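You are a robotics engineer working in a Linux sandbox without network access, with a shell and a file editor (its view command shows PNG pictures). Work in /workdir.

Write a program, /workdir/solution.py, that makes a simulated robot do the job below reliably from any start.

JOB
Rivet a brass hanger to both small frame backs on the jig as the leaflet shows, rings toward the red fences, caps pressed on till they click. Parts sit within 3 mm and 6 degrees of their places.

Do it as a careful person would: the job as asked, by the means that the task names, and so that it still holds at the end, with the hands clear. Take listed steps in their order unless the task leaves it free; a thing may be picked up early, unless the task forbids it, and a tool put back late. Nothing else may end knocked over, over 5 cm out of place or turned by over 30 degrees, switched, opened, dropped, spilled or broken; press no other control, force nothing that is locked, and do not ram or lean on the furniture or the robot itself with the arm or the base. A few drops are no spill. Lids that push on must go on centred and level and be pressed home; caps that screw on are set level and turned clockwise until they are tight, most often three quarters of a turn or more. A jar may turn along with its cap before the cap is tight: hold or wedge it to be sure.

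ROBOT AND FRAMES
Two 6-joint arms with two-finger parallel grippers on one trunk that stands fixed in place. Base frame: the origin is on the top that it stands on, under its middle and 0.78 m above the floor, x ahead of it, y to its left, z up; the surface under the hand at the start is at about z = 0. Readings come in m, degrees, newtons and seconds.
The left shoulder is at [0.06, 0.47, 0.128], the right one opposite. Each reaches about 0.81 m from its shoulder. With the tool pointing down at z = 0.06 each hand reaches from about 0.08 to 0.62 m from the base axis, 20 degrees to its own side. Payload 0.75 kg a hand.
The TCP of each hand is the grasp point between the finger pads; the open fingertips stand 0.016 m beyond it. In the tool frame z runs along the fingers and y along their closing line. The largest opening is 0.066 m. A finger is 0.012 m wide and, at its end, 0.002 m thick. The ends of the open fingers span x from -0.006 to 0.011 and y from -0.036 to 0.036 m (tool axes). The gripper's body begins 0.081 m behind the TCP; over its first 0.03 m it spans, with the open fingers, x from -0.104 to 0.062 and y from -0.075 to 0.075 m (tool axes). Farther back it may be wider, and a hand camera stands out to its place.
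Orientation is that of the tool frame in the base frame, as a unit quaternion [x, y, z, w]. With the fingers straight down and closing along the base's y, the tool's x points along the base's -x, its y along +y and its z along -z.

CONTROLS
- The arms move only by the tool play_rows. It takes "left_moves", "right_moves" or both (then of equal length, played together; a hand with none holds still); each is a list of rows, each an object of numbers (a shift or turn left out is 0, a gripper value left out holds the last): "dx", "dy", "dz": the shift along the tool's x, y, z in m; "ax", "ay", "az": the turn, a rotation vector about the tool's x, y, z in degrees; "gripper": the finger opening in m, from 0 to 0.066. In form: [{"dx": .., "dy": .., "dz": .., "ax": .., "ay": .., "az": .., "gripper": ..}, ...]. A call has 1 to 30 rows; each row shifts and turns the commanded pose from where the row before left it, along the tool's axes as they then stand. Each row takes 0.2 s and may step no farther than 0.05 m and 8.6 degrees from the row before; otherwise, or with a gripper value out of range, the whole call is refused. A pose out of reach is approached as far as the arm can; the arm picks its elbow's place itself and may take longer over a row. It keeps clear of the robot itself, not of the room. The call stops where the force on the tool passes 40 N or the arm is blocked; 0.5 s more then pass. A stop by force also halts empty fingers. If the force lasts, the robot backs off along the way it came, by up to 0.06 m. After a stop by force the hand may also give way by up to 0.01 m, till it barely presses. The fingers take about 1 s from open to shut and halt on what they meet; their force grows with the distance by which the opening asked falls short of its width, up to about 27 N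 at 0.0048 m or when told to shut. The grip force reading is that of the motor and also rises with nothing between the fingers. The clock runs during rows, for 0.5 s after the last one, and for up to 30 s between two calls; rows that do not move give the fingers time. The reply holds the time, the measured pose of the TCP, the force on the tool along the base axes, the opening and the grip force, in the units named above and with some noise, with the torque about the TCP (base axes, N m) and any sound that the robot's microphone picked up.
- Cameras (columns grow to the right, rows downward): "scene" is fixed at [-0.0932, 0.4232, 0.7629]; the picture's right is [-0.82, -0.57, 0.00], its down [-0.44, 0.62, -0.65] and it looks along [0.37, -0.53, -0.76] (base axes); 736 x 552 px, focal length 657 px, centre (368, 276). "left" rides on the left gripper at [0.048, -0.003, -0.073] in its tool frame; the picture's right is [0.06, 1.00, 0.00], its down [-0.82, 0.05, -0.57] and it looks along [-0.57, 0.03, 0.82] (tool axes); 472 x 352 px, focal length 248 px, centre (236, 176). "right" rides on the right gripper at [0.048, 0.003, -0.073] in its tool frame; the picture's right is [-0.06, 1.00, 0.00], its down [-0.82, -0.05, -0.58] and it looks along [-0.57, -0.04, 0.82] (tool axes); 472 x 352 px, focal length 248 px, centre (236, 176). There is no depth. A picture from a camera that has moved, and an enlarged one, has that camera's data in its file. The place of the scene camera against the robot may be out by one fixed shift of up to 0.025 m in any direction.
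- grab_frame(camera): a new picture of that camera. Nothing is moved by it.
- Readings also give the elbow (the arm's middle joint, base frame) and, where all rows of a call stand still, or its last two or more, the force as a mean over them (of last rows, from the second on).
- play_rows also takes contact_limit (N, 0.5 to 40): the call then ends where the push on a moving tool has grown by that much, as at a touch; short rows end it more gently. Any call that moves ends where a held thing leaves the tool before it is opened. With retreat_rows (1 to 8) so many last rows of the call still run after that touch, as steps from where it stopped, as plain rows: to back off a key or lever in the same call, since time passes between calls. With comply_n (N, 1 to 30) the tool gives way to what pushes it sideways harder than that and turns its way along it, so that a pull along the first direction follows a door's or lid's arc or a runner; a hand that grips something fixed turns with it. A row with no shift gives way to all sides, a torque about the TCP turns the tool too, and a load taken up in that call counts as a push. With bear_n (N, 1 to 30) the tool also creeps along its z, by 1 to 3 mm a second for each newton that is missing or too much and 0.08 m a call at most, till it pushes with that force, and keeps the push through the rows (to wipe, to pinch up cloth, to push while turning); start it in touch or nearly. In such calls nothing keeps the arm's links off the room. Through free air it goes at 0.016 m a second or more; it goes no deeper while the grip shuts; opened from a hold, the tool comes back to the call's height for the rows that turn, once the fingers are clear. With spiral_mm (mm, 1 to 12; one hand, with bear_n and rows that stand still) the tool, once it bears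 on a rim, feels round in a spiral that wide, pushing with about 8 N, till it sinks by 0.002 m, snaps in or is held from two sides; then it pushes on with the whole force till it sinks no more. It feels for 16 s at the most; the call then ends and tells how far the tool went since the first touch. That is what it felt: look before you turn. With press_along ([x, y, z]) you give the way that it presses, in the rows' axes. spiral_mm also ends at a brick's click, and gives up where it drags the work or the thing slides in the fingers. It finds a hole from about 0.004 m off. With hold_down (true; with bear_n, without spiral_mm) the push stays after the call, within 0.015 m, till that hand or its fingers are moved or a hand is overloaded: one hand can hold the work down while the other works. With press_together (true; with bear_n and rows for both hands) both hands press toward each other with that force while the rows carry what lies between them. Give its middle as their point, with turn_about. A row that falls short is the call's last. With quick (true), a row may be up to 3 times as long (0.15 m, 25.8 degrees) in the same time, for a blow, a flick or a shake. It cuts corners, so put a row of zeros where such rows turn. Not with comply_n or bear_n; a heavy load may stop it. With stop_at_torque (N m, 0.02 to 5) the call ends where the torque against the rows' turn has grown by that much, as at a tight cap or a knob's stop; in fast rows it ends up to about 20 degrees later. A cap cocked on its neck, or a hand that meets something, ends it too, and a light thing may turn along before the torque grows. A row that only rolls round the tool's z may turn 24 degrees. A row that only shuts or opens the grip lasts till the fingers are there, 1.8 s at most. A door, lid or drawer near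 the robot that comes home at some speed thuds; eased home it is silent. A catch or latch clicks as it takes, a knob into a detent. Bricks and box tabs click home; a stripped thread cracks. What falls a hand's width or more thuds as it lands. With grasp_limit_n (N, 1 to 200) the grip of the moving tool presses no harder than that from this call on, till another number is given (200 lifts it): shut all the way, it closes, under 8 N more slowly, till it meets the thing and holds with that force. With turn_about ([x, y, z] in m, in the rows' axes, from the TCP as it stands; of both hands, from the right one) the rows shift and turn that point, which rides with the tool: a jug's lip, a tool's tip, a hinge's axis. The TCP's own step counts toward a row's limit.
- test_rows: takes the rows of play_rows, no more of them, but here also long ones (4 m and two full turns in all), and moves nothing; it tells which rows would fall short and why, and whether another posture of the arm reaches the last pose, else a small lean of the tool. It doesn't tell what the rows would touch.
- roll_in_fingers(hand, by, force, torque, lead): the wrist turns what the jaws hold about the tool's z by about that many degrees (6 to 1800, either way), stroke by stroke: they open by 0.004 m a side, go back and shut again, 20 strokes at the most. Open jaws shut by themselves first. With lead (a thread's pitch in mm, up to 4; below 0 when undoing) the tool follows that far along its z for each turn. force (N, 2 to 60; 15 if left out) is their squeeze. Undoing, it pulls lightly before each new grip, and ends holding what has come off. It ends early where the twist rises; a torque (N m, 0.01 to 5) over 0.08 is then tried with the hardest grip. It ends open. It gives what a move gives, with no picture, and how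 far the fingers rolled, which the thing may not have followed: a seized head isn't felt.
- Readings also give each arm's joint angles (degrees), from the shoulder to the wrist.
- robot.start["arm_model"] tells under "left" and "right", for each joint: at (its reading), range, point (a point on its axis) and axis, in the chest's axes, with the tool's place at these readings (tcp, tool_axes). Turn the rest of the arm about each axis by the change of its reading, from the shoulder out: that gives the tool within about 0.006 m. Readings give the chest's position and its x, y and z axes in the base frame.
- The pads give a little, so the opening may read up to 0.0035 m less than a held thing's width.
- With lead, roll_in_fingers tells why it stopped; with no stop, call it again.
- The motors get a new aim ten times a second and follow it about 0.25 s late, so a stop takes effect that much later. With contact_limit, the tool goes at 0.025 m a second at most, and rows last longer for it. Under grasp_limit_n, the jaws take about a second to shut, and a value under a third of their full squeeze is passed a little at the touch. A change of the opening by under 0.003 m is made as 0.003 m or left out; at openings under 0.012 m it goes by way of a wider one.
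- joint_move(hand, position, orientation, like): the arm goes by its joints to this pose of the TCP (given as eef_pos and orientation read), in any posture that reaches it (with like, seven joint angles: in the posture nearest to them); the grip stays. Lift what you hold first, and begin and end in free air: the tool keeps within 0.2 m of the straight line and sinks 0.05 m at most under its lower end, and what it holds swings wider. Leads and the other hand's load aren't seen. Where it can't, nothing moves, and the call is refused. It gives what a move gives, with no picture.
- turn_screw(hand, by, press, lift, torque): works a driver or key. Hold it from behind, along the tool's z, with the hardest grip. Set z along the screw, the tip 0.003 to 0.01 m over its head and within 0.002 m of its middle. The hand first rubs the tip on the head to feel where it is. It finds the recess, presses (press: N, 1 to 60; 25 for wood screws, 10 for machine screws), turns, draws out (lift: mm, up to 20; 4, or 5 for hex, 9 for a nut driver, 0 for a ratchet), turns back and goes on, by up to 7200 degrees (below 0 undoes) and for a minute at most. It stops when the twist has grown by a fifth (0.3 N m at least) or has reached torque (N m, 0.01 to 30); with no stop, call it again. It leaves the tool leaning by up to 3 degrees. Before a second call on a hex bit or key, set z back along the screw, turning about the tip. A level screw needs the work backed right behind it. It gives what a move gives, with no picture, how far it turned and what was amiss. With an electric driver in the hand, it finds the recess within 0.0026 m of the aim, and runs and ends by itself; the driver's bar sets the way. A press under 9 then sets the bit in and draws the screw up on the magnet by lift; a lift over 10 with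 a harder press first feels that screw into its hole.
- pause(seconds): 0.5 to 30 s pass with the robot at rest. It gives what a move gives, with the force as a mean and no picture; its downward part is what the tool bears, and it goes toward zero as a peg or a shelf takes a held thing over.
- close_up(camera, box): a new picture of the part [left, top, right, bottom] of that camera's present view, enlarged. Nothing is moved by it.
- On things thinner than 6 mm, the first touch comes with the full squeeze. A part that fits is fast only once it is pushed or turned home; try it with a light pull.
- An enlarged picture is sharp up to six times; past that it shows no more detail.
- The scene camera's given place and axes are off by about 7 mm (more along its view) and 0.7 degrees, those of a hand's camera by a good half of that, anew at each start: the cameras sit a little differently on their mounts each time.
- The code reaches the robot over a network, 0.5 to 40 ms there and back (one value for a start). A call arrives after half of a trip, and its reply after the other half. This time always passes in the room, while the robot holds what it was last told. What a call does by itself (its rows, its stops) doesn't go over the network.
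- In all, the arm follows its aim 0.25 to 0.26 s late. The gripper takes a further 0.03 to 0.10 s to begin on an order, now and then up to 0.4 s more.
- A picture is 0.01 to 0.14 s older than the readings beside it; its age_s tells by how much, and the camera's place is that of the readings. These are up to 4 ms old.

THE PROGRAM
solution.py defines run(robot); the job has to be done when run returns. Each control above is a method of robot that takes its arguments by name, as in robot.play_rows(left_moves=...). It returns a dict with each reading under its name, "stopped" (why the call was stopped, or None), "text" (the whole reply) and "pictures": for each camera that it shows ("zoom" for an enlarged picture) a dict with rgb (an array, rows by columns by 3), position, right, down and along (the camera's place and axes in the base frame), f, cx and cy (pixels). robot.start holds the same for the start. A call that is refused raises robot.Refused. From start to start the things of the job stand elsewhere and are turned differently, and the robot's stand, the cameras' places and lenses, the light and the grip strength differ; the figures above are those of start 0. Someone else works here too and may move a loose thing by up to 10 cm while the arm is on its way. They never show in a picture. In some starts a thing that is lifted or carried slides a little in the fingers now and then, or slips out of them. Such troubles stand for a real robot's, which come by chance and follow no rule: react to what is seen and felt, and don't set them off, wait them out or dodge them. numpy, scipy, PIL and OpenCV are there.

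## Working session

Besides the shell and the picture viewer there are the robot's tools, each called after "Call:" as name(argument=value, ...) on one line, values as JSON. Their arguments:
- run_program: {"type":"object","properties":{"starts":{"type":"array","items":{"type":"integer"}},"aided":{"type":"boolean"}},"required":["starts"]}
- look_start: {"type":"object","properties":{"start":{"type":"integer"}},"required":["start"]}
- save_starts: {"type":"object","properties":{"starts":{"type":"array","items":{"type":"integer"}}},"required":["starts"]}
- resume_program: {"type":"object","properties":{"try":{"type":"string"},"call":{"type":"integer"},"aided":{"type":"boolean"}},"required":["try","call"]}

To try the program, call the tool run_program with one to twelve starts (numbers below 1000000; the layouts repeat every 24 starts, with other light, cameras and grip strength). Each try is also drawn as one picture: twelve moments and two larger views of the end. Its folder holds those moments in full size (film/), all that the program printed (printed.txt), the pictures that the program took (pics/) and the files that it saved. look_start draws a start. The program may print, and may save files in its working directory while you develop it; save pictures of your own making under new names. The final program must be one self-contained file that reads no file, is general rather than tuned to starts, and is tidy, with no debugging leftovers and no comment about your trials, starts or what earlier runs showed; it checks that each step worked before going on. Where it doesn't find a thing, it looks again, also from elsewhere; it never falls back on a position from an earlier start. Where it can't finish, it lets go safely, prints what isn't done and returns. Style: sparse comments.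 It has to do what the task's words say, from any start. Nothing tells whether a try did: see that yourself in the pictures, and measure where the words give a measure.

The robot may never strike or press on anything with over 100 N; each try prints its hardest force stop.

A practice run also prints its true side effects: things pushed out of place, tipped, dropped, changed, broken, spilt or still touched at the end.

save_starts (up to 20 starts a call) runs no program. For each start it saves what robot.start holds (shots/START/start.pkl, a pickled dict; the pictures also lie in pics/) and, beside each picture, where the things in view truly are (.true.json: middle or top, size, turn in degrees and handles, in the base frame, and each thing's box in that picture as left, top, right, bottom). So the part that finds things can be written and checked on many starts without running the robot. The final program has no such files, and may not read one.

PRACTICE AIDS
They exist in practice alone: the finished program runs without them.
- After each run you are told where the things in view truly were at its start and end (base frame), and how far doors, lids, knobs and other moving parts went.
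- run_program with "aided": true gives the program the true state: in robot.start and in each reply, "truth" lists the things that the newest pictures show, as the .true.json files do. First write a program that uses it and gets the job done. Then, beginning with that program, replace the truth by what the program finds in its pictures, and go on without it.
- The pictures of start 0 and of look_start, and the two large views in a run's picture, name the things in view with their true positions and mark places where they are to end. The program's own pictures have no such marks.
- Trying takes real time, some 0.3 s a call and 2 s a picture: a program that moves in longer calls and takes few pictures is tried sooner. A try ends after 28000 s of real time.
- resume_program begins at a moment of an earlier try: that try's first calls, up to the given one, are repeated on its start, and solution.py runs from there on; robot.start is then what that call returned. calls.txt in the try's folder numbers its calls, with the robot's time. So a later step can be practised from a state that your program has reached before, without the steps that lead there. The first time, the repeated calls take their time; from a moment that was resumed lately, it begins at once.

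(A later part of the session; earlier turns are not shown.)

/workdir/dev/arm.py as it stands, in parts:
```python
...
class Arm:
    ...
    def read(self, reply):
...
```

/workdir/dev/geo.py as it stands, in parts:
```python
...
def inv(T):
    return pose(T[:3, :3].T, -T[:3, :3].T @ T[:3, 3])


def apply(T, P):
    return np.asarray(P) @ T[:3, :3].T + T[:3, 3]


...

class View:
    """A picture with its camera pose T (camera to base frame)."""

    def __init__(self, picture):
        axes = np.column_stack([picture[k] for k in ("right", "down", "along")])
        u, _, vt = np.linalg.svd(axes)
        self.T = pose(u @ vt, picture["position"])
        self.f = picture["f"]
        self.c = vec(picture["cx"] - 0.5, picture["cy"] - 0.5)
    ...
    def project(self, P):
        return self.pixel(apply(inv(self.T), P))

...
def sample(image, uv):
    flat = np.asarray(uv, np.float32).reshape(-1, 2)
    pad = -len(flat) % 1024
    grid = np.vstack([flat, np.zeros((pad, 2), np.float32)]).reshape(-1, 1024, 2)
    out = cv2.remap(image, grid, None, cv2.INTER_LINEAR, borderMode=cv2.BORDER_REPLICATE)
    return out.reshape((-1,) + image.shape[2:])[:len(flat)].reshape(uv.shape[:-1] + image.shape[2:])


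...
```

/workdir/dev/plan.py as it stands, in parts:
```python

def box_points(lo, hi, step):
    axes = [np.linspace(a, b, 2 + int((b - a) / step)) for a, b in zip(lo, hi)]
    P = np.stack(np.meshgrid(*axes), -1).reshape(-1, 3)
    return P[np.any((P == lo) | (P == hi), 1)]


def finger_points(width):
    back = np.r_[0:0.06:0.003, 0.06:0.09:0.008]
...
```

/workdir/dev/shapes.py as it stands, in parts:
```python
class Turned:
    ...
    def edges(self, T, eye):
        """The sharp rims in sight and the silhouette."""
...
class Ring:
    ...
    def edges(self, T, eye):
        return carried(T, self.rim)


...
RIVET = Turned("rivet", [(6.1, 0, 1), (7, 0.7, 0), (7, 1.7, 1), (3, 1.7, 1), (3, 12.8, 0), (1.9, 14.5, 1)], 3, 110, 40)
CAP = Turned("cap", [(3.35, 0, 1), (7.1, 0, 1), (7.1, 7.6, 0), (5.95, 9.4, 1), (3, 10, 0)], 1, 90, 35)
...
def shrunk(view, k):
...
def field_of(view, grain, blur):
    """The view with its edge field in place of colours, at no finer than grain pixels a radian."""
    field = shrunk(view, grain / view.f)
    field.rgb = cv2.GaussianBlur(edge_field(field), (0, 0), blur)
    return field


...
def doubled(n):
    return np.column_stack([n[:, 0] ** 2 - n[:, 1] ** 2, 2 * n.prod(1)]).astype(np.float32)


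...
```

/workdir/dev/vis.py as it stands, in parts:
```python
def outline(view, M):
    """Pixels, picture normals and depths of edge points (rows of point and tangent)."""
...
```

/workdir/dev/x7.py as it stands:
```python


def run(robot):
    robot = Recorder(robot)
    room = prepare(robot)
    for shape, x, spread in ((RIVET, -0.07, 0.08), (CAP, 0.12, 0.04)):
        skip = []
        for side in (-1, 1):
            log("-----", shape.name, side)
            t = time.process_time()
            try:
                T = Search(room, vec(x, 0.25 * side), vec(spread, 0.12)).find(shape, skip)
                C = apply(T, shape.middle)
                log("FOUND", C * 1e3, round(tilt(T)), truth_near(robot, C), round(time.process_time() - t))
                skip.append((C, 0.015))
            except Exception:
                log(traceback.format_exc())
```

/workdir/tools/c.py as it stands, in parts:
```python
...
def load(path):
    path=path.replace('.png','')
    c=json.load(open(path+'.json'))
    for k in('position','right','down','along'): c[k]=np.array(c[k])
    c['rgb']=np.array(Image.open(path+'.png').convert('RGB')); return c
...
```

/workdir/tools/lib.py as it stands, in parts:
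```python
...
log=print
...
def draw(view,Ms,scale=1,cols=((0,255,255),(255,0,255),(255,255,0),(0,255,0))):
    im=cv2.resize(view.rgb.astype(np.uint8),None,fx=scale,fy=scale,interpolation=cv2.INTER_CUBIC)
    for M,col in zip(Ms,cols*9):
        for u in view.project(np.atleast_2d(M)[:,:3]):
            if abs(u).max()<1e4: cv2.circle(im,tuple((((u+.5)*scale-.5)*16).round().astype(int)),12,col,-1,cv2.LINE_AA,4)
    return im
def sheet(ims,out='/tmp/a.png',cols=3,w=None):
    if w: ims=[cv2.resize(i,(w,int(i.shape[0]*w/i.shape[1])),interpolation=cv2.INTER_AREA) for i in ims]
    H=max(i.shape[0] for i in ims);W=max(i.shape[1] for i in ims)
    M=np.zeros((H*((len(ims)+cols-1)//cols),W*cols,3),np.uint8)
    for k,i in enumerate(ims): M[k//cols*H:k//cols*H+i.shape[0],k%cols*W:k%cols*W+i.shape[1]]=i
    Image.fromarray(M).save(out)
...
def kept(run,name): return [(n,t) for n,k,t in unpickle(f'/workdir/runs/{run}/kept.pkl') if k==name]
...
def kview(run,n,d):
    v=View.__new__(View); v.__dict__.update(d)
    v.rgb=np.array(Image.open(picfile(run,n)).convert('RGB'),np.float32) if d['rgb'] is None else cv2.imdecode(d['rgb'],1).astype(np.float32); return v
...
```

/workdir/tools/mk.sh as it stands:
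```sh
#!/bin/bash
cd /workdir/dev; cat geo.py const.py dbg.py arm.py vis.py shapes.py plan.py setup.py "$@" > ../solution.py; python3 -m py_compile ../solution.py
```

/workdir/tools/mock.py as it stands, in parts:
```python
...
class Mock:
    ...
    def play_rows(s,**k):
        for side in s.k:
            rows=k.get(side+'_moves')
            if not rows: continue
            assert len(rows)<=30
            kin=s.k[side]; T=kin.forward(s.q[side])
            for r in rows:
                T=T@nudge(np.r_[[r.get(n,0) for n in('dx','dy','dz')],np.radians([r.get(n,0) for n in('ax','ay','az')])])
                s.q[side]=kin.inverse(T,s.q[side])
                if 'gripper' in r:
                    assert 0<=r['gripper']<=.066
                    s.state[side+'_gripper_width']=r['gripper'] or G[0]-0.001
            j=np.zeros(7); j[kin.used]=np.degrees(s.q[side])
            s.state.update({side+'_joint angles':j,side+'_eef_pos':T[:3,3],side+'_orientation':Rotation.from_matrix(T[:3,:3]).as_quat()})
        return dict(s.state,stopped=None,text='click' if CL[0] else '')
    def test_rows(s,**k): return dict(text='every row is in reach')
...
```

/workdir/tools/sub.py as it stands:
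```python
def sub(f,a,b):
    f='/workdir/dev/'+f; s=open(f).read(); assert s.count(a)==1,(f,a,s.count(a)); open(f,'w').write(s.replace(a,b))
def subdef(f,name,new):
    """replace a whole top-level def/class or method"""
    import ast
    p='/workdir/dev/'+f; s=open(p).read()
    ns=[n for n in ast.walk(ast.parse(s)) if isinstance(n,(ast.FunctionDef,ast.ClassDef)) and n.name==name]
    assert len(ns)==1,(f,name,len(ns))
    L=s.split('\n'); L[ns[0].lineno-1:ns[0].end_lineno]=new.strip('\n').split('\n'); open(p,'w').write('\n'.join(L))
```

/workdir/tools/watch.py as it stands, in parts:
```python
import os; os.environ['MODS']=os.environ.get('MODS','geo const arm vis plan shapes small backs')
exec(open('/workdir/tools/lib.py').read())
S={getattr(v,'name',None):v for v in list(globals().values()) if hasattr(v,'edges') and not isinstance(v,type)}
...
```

```bash
cd /workdir; python3 tools/mock.py 7 2>&1 | tail -5; tail -12 /tmp/mock/log.txt | cut -c1-200
```

```text
            return carried(T, np.vstack(rows))
  File "/workdir/solution.py", line 655, in Back
    points = box_points(-half, half, 0.012) + 0.0015 * Z
             ^^^^^^^^^^
NameError: name 'box_points' is not defined
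[255] in hand 0.8 width 0.0132 [ 0. -0.  0.]
[257] in hand 0.8 width 0.0132 [-0.  0.  0.]
[260] target 0.8 [0. 0. 0.]
[261] in hand 0.8 width 0.0132 [ 0.  0. -0.]
[263] poise 0 [ 0.   -0.   -0.03] elbow 82
[264] down [ 0.   -0.   -7.03] [-0.6 -0.1 -0.1]
[264] clicks 0
[267] after 0.8 [ 0.  0. -6.] 0.0
[270] poise 0 [ 0.   -0.   -0.03] elbow 82
[272] press 8 None [ -2.45  -3.   -11.38] [-0.6 -0.1 -0.1] 1
[272] click
[275] after 0.8 [ 0.  0. -8.] 0.0
```

```bash
cd /workdir; python3 - <<'E'
exec(open('/workdir/tools/sub.py').read())
b='''def box_points(lo, hi, step):
    axes = [np.linspace(a, b, 2 + int((b - a) / step)) for a, b in zip(lo, hi)]
    P = np.stack(np.meshgrid(*axes), -1).reshape(-1, 3)
    return P[np.any((P == lo) | (P == hi), 1)]


'''
sub('plan.py',b,'')
sub('geo.py','class View:',b+'class View:')
E
sed -i "s/text='click' if CL\[0\] else ''/text='',heard='snap' if CL[0] else None/" tools/mock.py; sed -i "s/'geo const arm vis plan shapes small backs'/'geo const arm vis shapes plan small backs search'/" tools/watch.py
tools/mk.sh small.py search.py x7.py; python3 tools/mock.py 7 2>&1 | tail -5; tail -12 /tmp/mock/log.txt | cut -c1-200
```

```text
Traceback (most recent call last):
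  File "/workdir/tools/mock.py", line 39, in <module>
    _t=take_back
       ^^^^^^^^^
NameError: name 'take_back' is not defined. Did you mean: 'traceback'?
[255] in hand 0.8 width 0.0132 [ 0. -0.  0.]
[257] in hand 0.8 width 0.0132 [-0.  0.  0.]
[260] target 0.8 [0. 0. 0.]
[261] in hand 0.8 width 0.0132 [ 0.  0. -0.]
[263] poise 0 [ 0.   -0.   -0.03] elbow 82
[264] down [ 0.   -0.   -7.03] [-0.6 -0.1 -0.1]
[264] clicks 0
[267] after 0.8 [ 0.  0. -6.] 0.0
[270] poise 0 [ 0.   -0.   -0.03] elbow 82
[272] press 8 None [ -2.45  -3.   -11.38] [-0.6 -0.1 -0.1] 1
[272] click
[275] after 0.8 [ 0.  0. -8.] 0.0
```

```bash
cd /workdir; tools/mk.sh small.py backs.py search.py x7.py; python3 tools/mock.py 7 2>&1 | tail -5; tail -12 /tmp/mock/log.txt | cut -c1-200
```

```text
time 27.904824018478394
[16] identify rivet [0.8 0.8] [-76.24 113.22  25.25] 0 -
[16] FOUND [-76.24 113.22  25.25] 0 - 12
[16] ----- cap -1
[20] survey right [   5.73 -285.7   249.98] 0
[22]     [(0.7, '-'), (0.7, '-'), (0.58, '-'), (0.58, '-'), (0.56, '-')]
[23] identify cap [0.8 0.8] [ 165.41 -288.42   -2.  ] 0 -
[23] FOUND [ 165.41 -288.42   -2.  ] 0 - 11
[23] ----- cap 1
[27] survey left [  5.73 285.7  249.98] 0
[29]     [(0.55, '-'), (0.55, '-'), (0.51, '-'), (0.51, '-'), (0.46, '-')]
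[30] identify cap [0.8 0.8] [139.27 164.71  -2.  ] 0 -
[30] FOUND [139.27 164.71  -2.  ] 0 - 11
```

Call:
run_program(starts=[1,3,4,6,11,15,17,20], aided=true)

```text
start 1: the program ran to its end; ended at 202 s after 106 calls; force stops 0; side effects: none; picture: runs/021_start1/film.png
truly, at the start (base frame, m): press rivet middle [0.339, 0.313, 0.007], turned -129.0 degrees; small frame back middle [0.285, 0.145, 0.05], turned -90.0 degrees; brass hanger middle [0.284, 0.242, 0.027], turned -90.0 degrees; press rivet middle [0.162, -0.315, 0.019], turned 125.0 degrees; small frame back middle [0.285, -0.265, 0.05], turned 90.0 degrees; brass hanger middle [0.283, -0.362, 0.027], turned -90.0 degrees; rivet cap middle [0.442, 0.225, -0.002], turned 89.0 degrees; riveting jig middle [0.285, -0.06, 0.035], turned -90.0 degrees; riveting board middle [0.285, -0.06, 0.024], turned -90.0 degrees; rubber stamp middle [0.21, 0.34, 0.039], turned -75.0 degrees; tile shard middle [0.391, 0.403, -0.004], turned -90.0 degrees; mortar lump middle [0.445, 0.409, -0.002], turned -90.0 degrees; mortar lump middle [0.397, 0.474, 0.004], turned -90.0 degrees; mortar crumb middle [0.437, 0.202, -0.004], turned -101.0 degrees; riveting leaflet middle [0.54, -0.16, 0.133], turned -90.0 degrees; ink pad middle [0.24, 0.49, 0.008], turned -90.0 degrees
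truly, at the end (base frame, m): press rivet middle [0.339, 0.313, 0.007], turned -129.0 degrees; small frame back middle [0.285, 0.145, 0.05], turned -90.0 degrees; brass hanger middle [0.284, 0.242, 0.027], turned -90.0 degrees; press rivet middle [0.162, -0.315, 0.019], turned 125.0 degrees; small frame back middle [0.285, -0.265, 0.05], turned 90.0 degrees; brass hanger middle [0.283, -0.362, 0.027], turned -90.0 degrees; rivet cap middle [0.442, 0.225, -0.002], turned 89.0 degrees; rivet cap middle [0.37, -0.331, 0.017], turned -117.0 degrees; mortar crumb middle [0.437, 0.202, -0.004], turned -101.0 degrees; rubber stamp middle [0.21, 0.34, 0.039], turned -75.0 degrees; tile shard middle [0.391, 0.403, -0.004], turned -90.0 degrees; tile shard middle [0.512, 0.117, -0.004], turned -90.0 degrees; mortar lump middle [0.445, 0.409, -0.002], turned -90.0 degrees; split rivet middle [0.414, -0.516, 0.014], turned -159.0 degrees; wooden caddy middle [0.48, -0.523, 0.033], turned -66.0 degrees; riveting jig middle [0.285, -0.06, 0.035], turned -90.0 degrees

start 3: the program ran to its end; ended at 302 s after 165 calls; force stops 0; side effects: none; picture: runs/021_start3/film.png
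truly, at the start (base frame, m): press rivet middle [0.176, 0.218, 0.019], turned 78.0 degrees; small frame back middle [0.285, 0.145, 0.05], turned -90.0 degrees; brass hanger middle [0.284, 0.242, 0.027], turned -90.0 degrees; press rivet middle [0.208, -0.418, 0.007], turned -84.0 degrees; small frame back middle [0.285, -0.265, 0.05], turned 90.0 degrees; brass hanger middle [0.284, -0.362, 0.027], turned -90.0 degrees; rivet cap middle [0.454, 0.124, 0.0], turned 76.0 degrees; rivet cap middle [0.403, -0.273, 0.017], turned 106.0 degrees; riveting jig middle [0.285, -0.06, 0.035], turned -90.0 degrees; riveting board middle [0.285, -0.06, 0.024], turned -90.0 degrees; rubber stamp middle [0.21, 0.34, 0.039], turned -75.0 degrees; mortar crumb middle [0.437, 0.209, -0.004], turned -90.0 degrees; tile shard middle [0.391, 0.403, -0.004], turned -90.0 degrees; riveting leaflet middle [0.54, -0.16, 0.133], turned -90.0 degrees; tile shard middle [0.512, 0.118, -0.004], turned -90.0 degrees; mortar lump middle [0.397, 0.474, 0.004], turned -90.0 degrees
truly, at the end (base frame, m): press rivet middle [0.176, 0.218, 0.019], turned 78.0 degrees; small frame back middle [0.285, 0.145, 0.05], turned -90.0 degrees; brass hanger middle [0.284, 0.242, 0.027], turned -90.0 degrees; press rivet middle [0.208, -0.418, 0.007], turned -84.0 degrees; small frame back middle [0.285, -0.265, 0.05], turned 90.0 degrees; brass hanger middle [0.284, -0.362, 0.027], turned -90.0 degrees; rivet cap middle [0.454, 0.124, 0.0], turned 76.0 degrees; rivet cap middle [0.403, -0.273, 0.017], turned 106.0 degrees; rubber stamp middle [0.21, 0.34, 0.039], turned -75.0 degrees; mortar crumb middle [0.437, 0.209, -0.004], turned -90.0 degrees; wooden caddy middle [0.48, -0.523, 0.033], turned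 -65.0 degrees; picture hanger ring middle [0.506, -0.457, 0.02], turned to 26.2 degrees (shut 0.0, open 100.0); picture hanger middle [0.519, -0.459, 0.017], turned -90.0 degrees; picture hanger middle [0.525, -0.48, 0.01], turned -138.0 degrees; riveting jig middle [0.285, -0.06, 0.035], turned -90.0 degrees; pencil stub middle [0.538, -0.582, 0.01], turned 119.0 degrees
truly, parts that move: picture hanger ring turns from 0 (shut) to 100 (open) degrees: 26.2 at the start, 26.2 to 26.2 on the way, 26.2 at the end

start 4: the program ran to its end; ended at 253 s after 139 calls; force stops 0; side effects: none; picture: runs/021_start4/film.png
truly, at the start (base frame, m): press rivet middle [0.149, 0.245, 0.019], turned -111.0 degrees; small frame back middle [0.285, 0.145, 0.05], turned -90.0 degrees; brass hanger middle [0.284, 0.242, 0.027], turned -90.0 degrees; press rivet middle [0.273, -0.461, 0.007], turned -125.0 degrees; small frame back middle [0.285, -0.265, 0.05], turned 90.0 degrees; brass hanger middle [0.283, -0.362, 0.027], turned -90.0 degrees; rivet cap middle [0.416, -0.029, 0.017], turned -6.0 degrees; rivet cap middle [0.412, -0.253, 0.017], turned -10.0 degrees; riveting jig middle [0.285, -0.06, 0.035], turned -90.0 degrees; riveting board middle [0.285, -0.06, 0.024], turned -90.0 degrees; riveting leaflet middle [0.54, -0.16, 0.133], turned -90.0 degrees; mortar crumb middle [0.437, 0.209, -0.004], turned -90.0 degrees; rubber stamp middle [0.21, 0.34, 0.039], turned -75.0 degrees; tile shard middle [0.512, 0.117, -0.004], turned -90.0 degrees; tile shard middle [0.391, 0.403, -0.004], turned -90.0 degrees; mortar lump middle [0.445, 0.409, -0.002], turned -90.0 degrees
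truly, at the end (base frame, m): press rivet middle [0.149, 0.245, 0.019], turned -111.0 degrees; small frame back middle [0.285, 0.145, 0.05], turned -90.0 degrees; brass hanger middle [0.284, 0.242, 0.027], turned -90.0 degrees; press rivet middle [0.273, -0.461, 0.007], turned -125.0 degrees; small frame back middle [0.285, -0.265, 0.05], turned 90.0 degrees; brass hanger middle [0.283, -0.362, 0.027], turned -90.0 degrees; rivet cap middle [0.416, -0.029, 0.017], turned -6.0 degrees; rivet cap middle [0.412, -0.253, 0.017], turned -10.0 degrees; tile shard middle [0.512, 0.117, -0.004], turned -90.0 degrees; riveting jig middle [0.285, -0.06, 0.035], turned -90.0 degrees; riveting board middle [0.285, -0.06, 0.024], turned -90.0 degrees; riveting leaflet middle [0.54, -0.16, 0.133], turned -90.0 degrees; wooden caddy middle [0.48, -0.523, 0.033], turned -66.0 degrees; tile shard middle [0.391, 0.403, -0.004], turned -90.0 degrees; picture hanger middle [0.519, -0.46, 0.017], turned -90.0 degrees; rubber stamp middle [0.21, 0.34, 0.039], turned -75.0 degrees

start 6: the program ran to its end; ended at 212 s after 113 calls; force stops 0; side effects: none; picture: runs/021_start6/film.png
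truly, at the start (base frame, m): press rivet middle [0.283, 0.3, 0.005], turned 92.0 degrees; small frame back middle [0.285, 0.145, 0.05], turned -90.0 degrees; brass hanger middle [0.284, 0.242, 0.027], turned -90.0 degrees; small frame back middle [0.285, -0.265, 0.05], turned 90.0 degrees; brass hanger middle [0.283, -0.362, 0.027], turned -90.0 degrees; rivet cap middle [0.39, 0.143, 0.017], turned 68.0 degrees; rivet cap middle [0.401, -0.299, 0.017], turned 128.0 degrees; riveting jig middle [0.285, -0.06, 0.035], turned -90.0 degrees; mortar crumb middle [0.437, 0.209, -0.004], turned -90.0 degrees; riveting board middle [0.285, -0.06, 0.024], turned -90.0 degrees; rubber stamp middle [0.21, 0.34, 0.039], turned -75.0 degrees; tile shard middle [0.391, 0.403, -0.004], turned -90.0 degrees; tile shard middle [0.512, 0.117, -0.004], turned -90.0 degrees; riveting leaflet middle [0.54, -0.16, 0.133], turned -90.0 degrees; mortar lump middle [0.397, 0.474, 0.004], turned -90.0 degrees; mortar lump middle [0.538, 0.439, 0.011], turned -90.0 degrees
truly, at the end (base frame, m): press rivet middle [0.283, 0.3, 0.005], turned 92.0 degrees; small frame back middle [0.285, 0.145, 0.05], turned -90.0 degrees; brass hanger middle [0.284, 0.242, 0.027], turned -90.0 degrees; press rivet middle [0.231, -0.334, 0.019], turned 21.0 degrees; small frame back middle [0.285, -0.265, 0.05], turned 90.0 degrees; brass hanger middle [0.283, -0.362, 0.027], turned -90.0 degrees; rivet cap middle [0.39, 0.143, 0.017], turned 68.0 degrees; rivet cap middle [0.401, -0.299, 0.017], turned 128.0 degrees; tile shard middle [0.512, 0.117, -0.004], turned -90.0 degrees; riveting jig middle [0.285, -0.06, 0.035], turned -90.0 degrees; riveting board middle [0.285, -0.06, 0.024], turned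 -90.0 degrees; riveting leaflet middle [0.54, -0.16, 0.133], turned -90.0 degrees; wooden caddy middle [0.48, -0.523, 0.033], turned -66.0 degrees; picture hanger middle [0.519, -0.46, 0.017], turned -90.0 degrees; tile shard middle [0.391, 0.403, -0.004], turned -90.0 degrees; picture hanger middle [0.525, -0.48, 0.01], turned -138.0 degrees

start 11: the program ran to its end; ended at 186 s after 94 calls; force stops 0; side effects: none; picture: runs/021_start11/film.png
truly, at the start (base frame, m): press rivet middle [0.154, 0.317, 0.005], turned 0.0 degrees; small frame back middle [0.285, 0.145, 0.05], turned -90.0 degrees; brass hanger middle [0.284, 0.242, 0.027], turned -90.0 degrees; press rivet middle [0.186, -0.269, 0.019], turned 96.0 degrees; small frame back middle [0.285, -0.265, 0.05], turned 90.0 degrees; brass hanger middle [0.284, -0.362, 0.027], turned -90.0 degrees; rivet cap middle [0.44, 0.263, -0.002], turned 116.0 degrees; rivet cap middle [0.351, -0.204, 0.017], turned -102.0 degrees; riveting jig middle [0.285, -0.06, 0.035], turned -90.0 degrees; riveting board middle [0.285, -0.06, 0.024], turned -90.0 degrees; riveting leaflet middle [0.54, -0.16, 0.133], turned -90.0 degrees; rubber stamp middle [0.21, 0.34, 0.039], turned -75.0 degrees; tile shard middle [0.512, 0.118, -0.004], turned -90.0 degrees; mortar crumb middle [0.437, 0.209, -0.004], turned -90.0 degrees; tile shard middle [0.391, 0.403, -0.004], turned -90.0 degrees; ink pad middle [0.24, 0.49, 0.008], turned -90.0 degrees
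truly, at the end (base frame, m): press rivet middle [0.154, 0.317, 0.005], turned 0.0 degrees; small frame back middle [0.285, 0.145, 0.05], turned -90.0 degrees; brass hanger middle [0.284, 0.242, 0.027], turned -90.0 degrees; press rivet middle [0.186, -0.269, 0.019], turned 96.0 degrees; small frame back middle [0.285, -0.265, 0.05], turned 90.0 degrees; brass hanger middle [0.284, -0.362, 0.027], turned -90.0 degrees; rivet cap middle [0.44, 0.263, -0.002], turned 116.0 degrees; rivet cap middle [0.351, -0.204, 0.017], turned -102.0 degrees; mortar crumb middle [0.437, 0.209, -0.004], turned -90.0 degrees; rubber stamp middle [0.21, 0.34, 0.039], turned -75.0 degrees; mortar lump middle [0.397, 0.474, 0.004], turned -90.0 degrees; wooden caddy middle [0.48, -0.523, 0.033], turned -65.0 degrees; picture hanger ring middle [0.506, -0.457, 0.02], turned to 26.2 degrees (shut 0.0, open 100.0); mortar lump middle [0.538, 0.439, 0.011], turned -90.0 degrees; picture hanger middle [0.519, -0.459, 0.017], turned -90.0 degrees; riveting jig middle [0.285, -0.06, 0.035], turned -90.0 degrees
truly, parts that move: picture hanger ring turns from 0 (shut) to 100 (open) degrees: 26.2 at the start, 26.2 to 26.2 on the way, 26.2 at the end

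start 15: the program ran to its end; ended at 227 s after 124 calls; force stops 0; side effects: none; picture: runs/021_start15/film.png
truly, at the start (base frame, m): press rivet middle [0.17, 0.219, 0.019], turned -143.0 degrees; small frame back middle [0.285, 0.145, 0.05], turned -90.0 degrees; brass hanger middle [0.284, 0.242, 0.027], turned -90.0 degrees; press rivet middle [0.256, -0.201, 0.019], turned -166.0 degrees; small frame back middle [0.285, -0.265, 0.05], turned 90.0 degrees; brass hanger middle [0.284, -0.362, 0.027], turned -90.0 degrees; rivet cap middle [0.35, 0.227, 0.017], turned -155.0 degrees; rivet cap middle [0.416, -0.367, 0.017], turned -156.0 degrees; riveting jig middle [0.285, -0.06, 0.035], turned -90.0 degrees; riveting board middle [0.285, -0.06, 0.024], turned -90.0 degrees; rubber stamp middle [0.21, 0.34, 0.039], turned -75.0 degrees; mortar crumb middle [0.437, 0.209, -0.004], turned -90.0 degrees; tile shard middle [0.391, 0.403, -0.004], turned -90.0 degrees; riveting leaflet middle [0.54, -0.16, 0.133], turned -90.0 degrees; mortar lump middle [0.445, 0.409, -0.002], turned -90.0 degrees; tile shard middle [0.512, 0.118, -0.004], turned -90.0 degrees
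truly, at the end (base frame, m): press rivet middle [0.17, 0.219, 0.019], turned -143.0 degrees; small frame back middle [0.285, 0.145, 0.05], turned -90.0 degrees; brass hanger middle [0.284, 0.242, 0.027], turned -90.0 degrees; press rivet middle [0.256, -0.201, 0.019], turned -166.0 degrees; small frame back middle [0.285, -0.265, 0.05], turned 90.0 degrees; brass hanger middle [0.284, -0.362, 0.027], turned -90.0 degrees; rivet cap middle [0.35, 0.227, 0.017], turned -155.0 degrees; rivet cap middle [0.416, -0.367, 0.017], turned -156.0 degrees; tile shard middle [0.391, 0.403, -0.004], turned -90.0 degrees; rubber stamp middle [0.21, 0.34, 0.039], turned -75.0 degrees; tile shard middle [0.512, 0.118, -0.004], turned -90.0 degrees; mortar lump middle [0.445, 0.409, -0.002], turned -90.0 degrees; riveting jig middle [0.285, -0.06, 0.035], turned -90.0 degrees; riveting board middle [0.285, -0.06, 0.024], turned -90.0 degrees; mortar crumb middle [0.625, 0.344, -0.005], turned -90.0 degrees; wooden caddy middle [0.48, -0.523, 0.033], turned -65.0 degrees

start 17: the program ran to its end; ended at 320 s after 179 calls; force stops 0; side effects: none; picture: runs/021_start17/film.png
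truly, at the start (base frame, m): press rivet middle [0.118, 0.06, 0.005], turned 4.0 degrees; small frame back middle [0.285, 0.145, 0.05], turned -90.0 degrees; brass hanger middle [0.284, 0.242, 0.027], turned -90.0 degrees; press rivet middle [0.173, -0.331, 0.019], turned -54.0 degrees; small frame back middle [0.285, -0.265, 0.05], turned 90.0 degrees; brass hanger middle [0.283, -0.362, 0.027], turned -90.0 degrees; rivet cap middle [0.357, 0.083, 0.017], turned 58.0 degrees; riveting jig middle [0.285, -0.06, 0.035], turned -90.0 degrees; riveting board middle [0.285, -0.06, 0.024], turned -90.0 degrees; riveting leaflet middle [0.54, -0.16, 0.133], turned -90.0 degrees; mortar crumb middle [0.437, 0.209, -0.004], turned -90.0 degrees; rubber stamp middle [0.21, 0.34, 0.039], turned -75.0 degrees; tile shard middle [0.512, 0.117, -0.004], turned -90.0 degrees; tile shard middle [0.391, 0.403, -0.004], turned -90.0 degrees; mortar lump middle [0.397, 0.474, 0.004], turned -90.0 degrees; ink pad middle [0.24, 0.49, 0.008], turned -90.0 degrees
truly, at the end (base frame, m): press rivet middle [0.118, 0.06, 0.005], turned 4.0 degrees; small frame back middle [0.285, 0.145, 0.05], turned -90.0 degrees; brass hanger middle [0.284, 0.242, 0.027], turned -90.0 degrees; press rivet middle [0.173, -0.331, 0.019], turned -54.0 degrees; small frame back middle [0.285, -0.265, 0.05], turned 90.0 degrees; brass hanger middle [0.283, -0.362, 0.027], turned -90.0 degrees; rivet cap middle [0.357, 0.083, 0.017], turned 58.0 degrees; rivet cap middle [0.379, -0.327, 0.017], turned 19.0 degrees; riveting jig middle [0.285, -0.06, 0.035], turned -90.0 degrees; riveting board middle [0.285, -0.06, 0.024], turned -90.0 degrees; mortar crumb middle [0.437, 0.209, -0.004], turned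 -90.0 degrees; riveting leaflet middle [0.54, -0.16, 0.133], turned -90.0 degrees; split rivet middle [0.414, -0.516, 0.014], turned -159.0 degrees; wooden caddy middle [0.48, -0.523, 0.033], turned -66.0 degrees; picture hanger middle [0.519, -0.46, 0.017], turned -90.0 degrees; wire spool middle [0.459, -0.592, 0.015], turned -70.0 degrees

start 20: the program ran to its end; ended at 183 s after 98 calls; force stops 0; side effects: none; picture: runs/021_start20/film.png
truly, at the start (base frame, m): press rivet middle [0.159, 0.236, 0.019], turned 38.0 degrees; small frame back middle [0.285, 0.145, 0.05], turned -90.0 degrees; brass hanger middle [0.284, 0.242, 0.027], turned -90.0 degrees; press rivet middle [0.319, -0.417, 0.007], turned 61.0 degrees; small frame back middle [0.285, -0.265, 0.05], turned 90.0 degrees; brass hanger middle [0.283, -0.362, 0.027], turned -90.0 degrees; rivet cap middle [0.356, 0.308, 0.0], turned 1.0 degrees; rivet cap middle [0.413, -0.042, 0.017], turned 34.0 degrees; riveting jig middle [0.285, -0.06, 0.035], turned -90.0 degrees; riveting board middle [0.285, -0.06, 0.024], turned -90.0 degrees; mortar crumb middle [0.437, 0.209, -0.004], turned -90.0 degrees; tile shard middle [0.391, 0.403, -0.004], turned -90.0 degrees; rubber stamp middle [0.21, 0.34, 0.039], turned -75.0 degrees; mortar lump middle [0.397, 0.474, 0.004], turned -90.0 degrees; riveting leaflet middle [0.54, -0.16, 0.133], turned -90.0 degrees; mortar lump middle [0.538, 0.439, 0.011], turned -90.0 degrees
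truly, at the end (base frame, m): press rivet middle [0.159, 0.236, 0.019], turned 38.0 degrees; small frame back middle [0.285, 0.145, 0.05], turned -90.0 degrees; brass hanger middle [0.284, 0.242, 0.027], turned -90.0 degrees; press rivet middle [0.319, -0.417, 0.007], turned 61.0 degrees; small frame back middle [0.285, -0.265, 0.05], turned 90.0 degrees; brass hanger middle [0.283, -0.362, 0.027], turned -90.0 degrees; rivet cap middle [0.356, 0.308, 0.0], turned 1.0 degrees; rivet cap middle [0.413, -0.042, 0.017], turned 34.0 degrees; rubber stamp middle [0.21, 0.34, 0.039], turned -75.0 degrees; tile shard middle [0.391, 0.403, -0.004], turned -90.0 degrees; split rivet middle [0.407, -0.475, 0.012], turned -97.0 degrees; split rivet middle [0.418, -0.485, 0.012], turned -136.0 degrees; split rivet middle [0.422, -0.497, 0.014], turned 159.0 degrees; tile shard middle [0.512, 0.117, -0.004], turned -90.0 degrees; mortar lump middle [0.445, 0.409, -0.002], turned -90.0 degrees; split rivet middle [0.425, -0.514, 0.012], turned 130.0 degrees
truly, parts that move: picture hanger ring turns from 0 (shut) to 100 (open) degrees: 26.2 at the start, 26.2 to 26.2 on the way, 26.2 at the end
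```

```bash
cd /workdir; for s in 1 3 4 6 11 15 17 20; do echo "== $s views $(grep -c survey runs/021_start$s/log.txt)"; grep "FOUND\|Trouble\|Error" runs/021_start$s/log.txt | cut -c1-120; done; echo; echo TRUE; cat runs/021_start*/log.txt | grep identify | grep -v " -$" | sed 's/\[[ 0-9.-]*\] \([0-9]* [rc]\)/\1/; s/^\[[0-9]*\] identify//' | tr '\n' ';'; echo; echo FALSE;  cat runs/021_start*/log.txt | grep identify | grep " -$" | sed 's/^\[[0-9]*\] identify//' | sort -k2 -r | head -12
```

```text
== 1 views 6
[67] FOUND [-121.99 -254.55   19.26] 0 rivet z19 t0 d1 7
[92] FOUND [ 54.15 372.32   7.25] 0 rivet z7 t0 d1 23
[99] FOUND [ 192.01 -308.7     7.1 ] 90 - 6
[106] FOUND [154.57 287.28  -2.02] 180 cap z-2 t180 d3 6
== 3 views 11
[67] FOUND [ -75.69 -358.25    7.25] 0 rivet z7 t0 d1 7
[74] FOUND [-109.76  279.63   19.26] 0 rivet z19 t0 d2 8
[81] FOUND [ 193.53 -308.22    7.11] 90 - 6
[165] FOUND [-124.03  345.47    7.1 ] 90 - 50
== 4 views 8
[107] FOUND [ -11.59 -401.49    7.3 ] 0 rivet z7 t0 d1 33
[114] FOUND [-136.62  306.67   19.27] 0 rivet z19 t0 d2 6
[124] FOUND [ 125.99 -193.72   17.  ] 0 cap z17 t0 d1 6
[139] FOUND [130.98  30.99  17.  ] 0 cap z17 t0 d0 10
== 6 views 6
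[67] FOUND [ -53.5  -273.8    19.25] 0 rivet z19 t0 d1 6
[87] FOUND [ -2.39 360.3    4.74] 110 rivet z5 t110 d0 16
    raise Trouble("there is no place to look from")
<run_path>.Trouble: there is no place to look from
[113] FOUND [104.84 203.64  17.01] 0 cap z17 t0 d1 14
== 11 views 4
    raise Trouble("there is no place to look from")
<run_path>.Trouble: there is no place to look from
[77] FOUND [-131.02  378.81    4.74] 110 rivet z5 t110 d2 8
    raise Trouble("there is no place to look from")
<run_path>.Trouble: there is no place to look from
[94] FOUND [154.66 323.62  -2.02] 180 cap z-2 t180 d1 7
== 15 views 6
    raise Trouble("there is no place to look from")
<run_path>.Trouble: there is no place to look from
[100] FOUND [-115.51  280.59   19.24] 0 rivet z19 t0 d2 7
    raise Trouble("there is no place to look from")
<run_path>.Trouble: there is no place to look from
[124] FOUND [ 65.17 286.45  17.03] 0 cap z17 t0 d1 7
== 17 views 13
[67] FOUND [-111.18 -270.81   19.26] 0 rivet z19 t0 d1 7
    raise Trouble("there is no place to look from")
<run_path>.Trouble: there is no place to look from
[143] FOUND [  94.99 -266.75   17.  ] 0 cap z17 t0 d1 4
[179] FOUND [ 71.56 143.14  17.  ] 0 cap z17 t0 d0 19
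== 20 views 5
[75] FOUND [  33.57 -358.59    7.23] 0 rivet z7 t0 d2 16
[82] FOUND [-126.93  296.76   19.25] 0 rivet z19 t0 d1 7
[90] FOUND [ 185.97 -308.31    7.11] 90 - 6
[98] FOUND [ 68.92 370.27   0.11] 90 cap z0 t90 d3 7

TRUE
 rivet [0.76 0.27] 0 rivet z19 t0 d0; rivet [0.7  0.42] 0 rivet z7 t0 d0; cap [0.79 0.46] 180 cap z-2 t180 d5;    score, T = identify(self.room, look_at(self.room, C, 0.13), shape, C, 0.008); rivet [0.52 0.41] 110 rivet z5 t110 d1;    score, T = identify(self.room, look_at(self.room, C, 0.13), shape, C, 0.008); cap [0.71 0.42] 180 cap z-2 t180 d4; rivet [0.41 0.21] 0 rivet z19 t0 d1;    score, T = identify(self.room, look_at(self.room, C, 0.13), shape, C, 0.008); rivet [0.71 0.29] 0 rivet z19 t0 d0;    score, T = identify(self.room, look_at(self.room, C, 0.13), shape, C, 0.008); cap [0.49 0.22] 0 cap z17 t0 d1; cap [0.49 0.23] 0 cap z17 t0 d1; cap [0.56 0.35] 0 cap z17 t0 d1; rivet [0.7  0.28] 0 rivet z19 t0 d1;    score, T = identify(self.room, look_at(self.room, C, 0.13), shape, C, 0.008); cap [0.54 0.2 ] 0 cap z17 t0 d1; cap [0.39 0.16] [-19.31 298.4   19.1 ] 90 hanger z27 t0 d9; cap [0.61 0.2 ] 0 cap z17 t0 d0; rivet [0.63 0.24] 0 rivet z7 t0 d2; rivet [0.69 0.33] 0 rivet z19 t0 d1; cap [0.55 0.21] 90 cap z0 t90 d5; rivet [0.7  0.35] 0 rivet z7 t0 d1; rivet [0.7  0.34] 0 rivet z19 t0 d1; cap [0.41 0.22] 90 cap z0 t87 d4; cap [0.36 0.2 ] 90 cap z0 t87 d4; cap [0.41 0.16] [-19.75 298.41  19.1 ] 90 hanger z27 t0 d9; rivet [0.45 0.22] 0 rivet z7 t0 d1; rivet [0.81 0.51] 0 rivet z7 t0 d1; rivet [0.7  0.36] 0 rivet z19 t0 d5; cap [0.56 0.35] 0 cap z17 t0 d1; cap [0.61 0.25] 0 cap z17 t0 d4; rivet [0.68 0.28] 0 rivet z19 t0 d0; rivet [0.51 0.16] 110 rivet z5 t110 d1; cap [0.49 0.27] 0 cap z17 t0 d1;    score, T = identify(self.room, look_at(self.room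, C, 0.13), shape, C, 0.008); cap [0.31 0.19] 0 cap z17 t0 d1; cap [0.53 0.23] 0 cap z17 t0 d0;
FALSE
 cap [0.52 0.15] [-124.03  345.47    7.1 ] 90 -
 cap [0.52 0.13] [ 193.53 -308.22    7.11] 90 -
 cap [0.52 0.12] [ 185.97 -308.31    7.11] 90 -
 cap [0.51 0.14] [ 192.01 -308.7     7.1 ] 90 -
 cap [0.5  0.14] [ 183.07 -307.88    7.11] 90 -
 cap [0.49 0.14] [ 190.34 -308.29    7.1 ] 90 -
 cap [0.49 0.14] [ 187.67 -308.57    7.11] 90 -
 cap [0.49 0.14] [ 182.2  -308.89    0.1 ] 90 -
 cap [0.46 0.2 ] [-77.21 125.37  25.1 ] 90 -
 cap [0.46 0.13] [ 203.59 -309.05    0.11] 90 -
 rivet [0.44 0.27] [-109.71  -96.86   16.72] 110 -
 rivet [0.44 0.26] [-111.38   98.85   16.71] 110 -
```

```bash
cd /workdir; cat > /tmp/t24.py <<'E'
import os,re,glob; os.environ['MODS']='geo const arm vis shapes plan small backs search'
exec(open('/workdir/tools/lib.py').read())
D=[]
for run in sorted(glob.glob('/workdir/runs/021_*')):
    run=run.split('/')[-1]
    L={int(l[1:l.index(']')]):l for l in open(f'/workdir/runs/{run}/log.txt') if '] identify' in l}
    for n,(d,e) in kept(run,'watch'):
        m=re.search(r'(\w+) z(-?\d+) t(\d+)',L[n]); true=bool(m) and m[1]==e[0]
        D.append((run[9:],n,true,d,e))
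pickle.dump(D,open('/tmp/ident.pkl','wb'))
ims=[]
for want,k in((True,16),(False,24)):
  for s,n,true,d,e in sorted([x for x in D if x[2]==want],key=lambda x:x[4][2]*(1 if want else -1))[:k]:
    v=kview(0,0,d); sh=CAP if e[0]=='cap' else RIVET
    u=np.clip(v.project(apply(e[1],sh.middle)).astype(int),110,v.size.astype(int)-110)
    im=draw(v,[sh.edges(e[1],v.T[:3,3])[::2]])[u[1]-110:u[1]+110,u[0]-110:u[0]+110].copy()
    cv2.putText(im,f'{s}:{n} {e[2]:.2f}',(3,16),0,.55,(0,255,0) if true else (255,0,0),2); ims.append(im)
print(len(D),sum(x[2] for x in D)); sheet(ims,cols=8)
E
python3 /tmp/t24.py
```

```text
169 30
```

View /tmp/a.png

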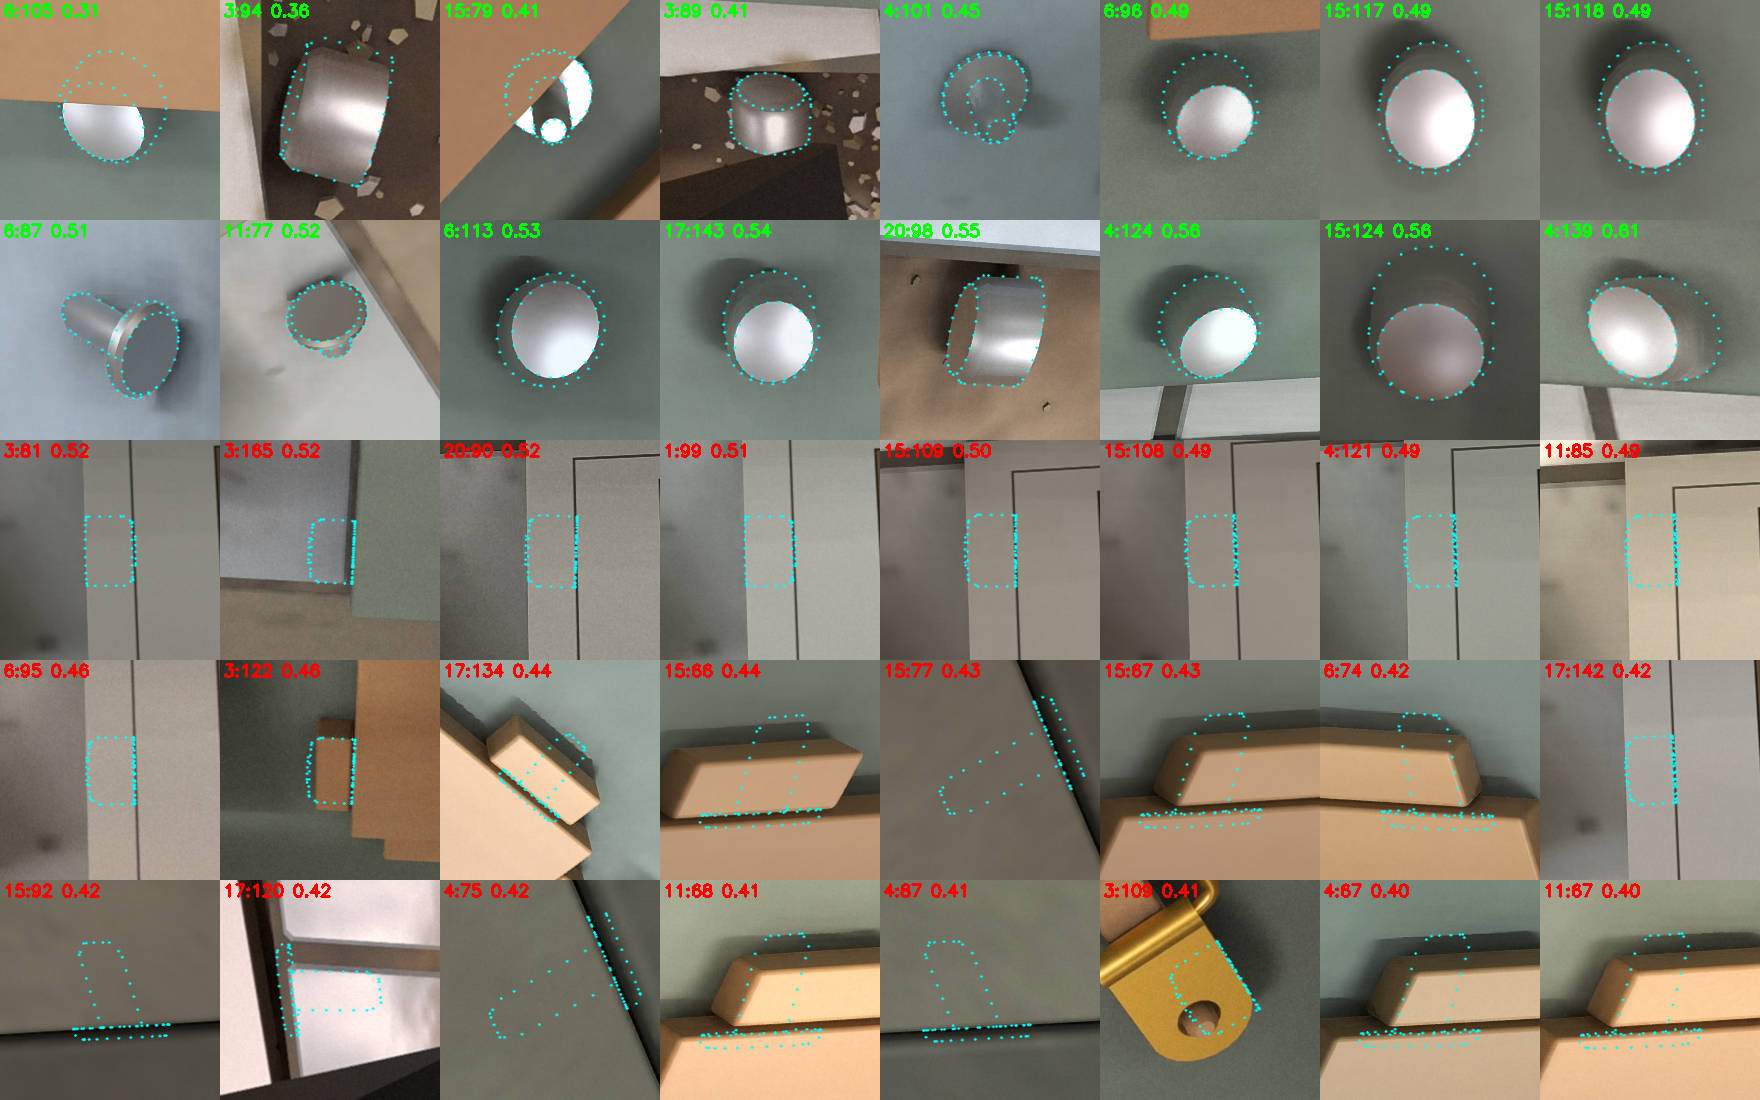

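```bash
cd /workdir; cat > /tmp/t25.py <<'E'
import os,re,glob; os.environ['MODS']='geo const arm vis shapes plan small backs search'
exec(open('/workdir/tools/lib.py').read())
D=pickle.load(open('/tmp/ident.pkl','rb'))
rows=[]
for s,n,true,d,e in D:
    v=kview(0,0,d); sh=CAP if e[0]=='cap' else RIVET; T=e[1]
    v=shrunk(v, apply(inv(v.T), T[:3, 3])[2] / sh.grain / v.f); f=field_of(v,v.f,0.7)
    uv,nn,_=outline(f,sh.edges(T,f.T[:3,3])); dd=doubled(nn); a=(sample(f.rgb,uv)*dd).sum(1)
    m=a.mean(); cov=np.linalg.norm(((a-m)[:,None]*dd).mean(0)); raw=np.linalg.norm((a[:,None]*dd).mean(0))
    c=f.project(apply(T,sh.middle)); ang=np.arctan2(*(uv-c).T[::-1]); sec=((ang+np.pi)/(2*np.pi)*8).astype(int)%8
    S=np.sort([a[sec==k].mean() for k in range(8) if (sec==k).any()])
    ob=((np.arctan2(dd[:,1],dd[:,0])+np.pi)/(2*np.pi)*6).astype(int)%6
    O=np.sort([a[ob==k].mean() for k in range(6) if (ob==k).sum()>1])
    rows.append((true,m,m-cov,m-raw,m-2*cov,S[:4].mean(),O[:3].mean(),np.sqrt(S[:4].mean().clip(0)*O[:3].mean().clip(0))))
R=np.array(rows)
for j,name in enumerate('mean m-cov m-raw m-2cov sector orient both'.split(),1):
    print(name,'true',np.sort(R[R[:,0]>0,j])[:9],'false',np.sort(R[R[:,0]==0,j])[::-1][:7])
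E
python3 /tmp/t25.py
```

```text
mean true [0.31 0.35 0.36 0.39 0.45 0.49 0.49 0.49 0.51] false [0.52 0.52 0.52 0.51 0.5  0.49 0.49]
m-cov true [0.23 0.26 0.32 0.33 0.42 0.42 0.43 0.43 0.45] false [0.43 0.38 0.35 0.35 0.32 0.3  0.29]
m-raw true [0.17 0.22 0.23 0.32 0.34 0.41 0.41 0.42 0.43] false [0.21 0.21 0.2  0.17 0.15 0.15 0.15]
m-2cov true [0.14 0.14 0.28 0.29 0.29 0.35 0.35 0.38 0.4 ] false [0.33 0.3  0.23 0.22 0.22 0.2  0.2 ]
sector true [0.01 0.19 0.23 0.24 0.32 0.39 0.39 0.39 0.41] false [0.35 0.32 0.3  0.28 0.24 0.24 0.23]
orient true [0.15 0.18 0.21 0.29 0.36 0.38 0.41 0.42 0.43] false [0.2  0.19 0.16 0.14 0.1  0.1  0.09]
both true [0.04 0.17 0.23 0.26 0.38 0.39 0.4  0.41 0.41] false [0.19 0.17 0.08 0.08 0.07 0.07 0.07]
```

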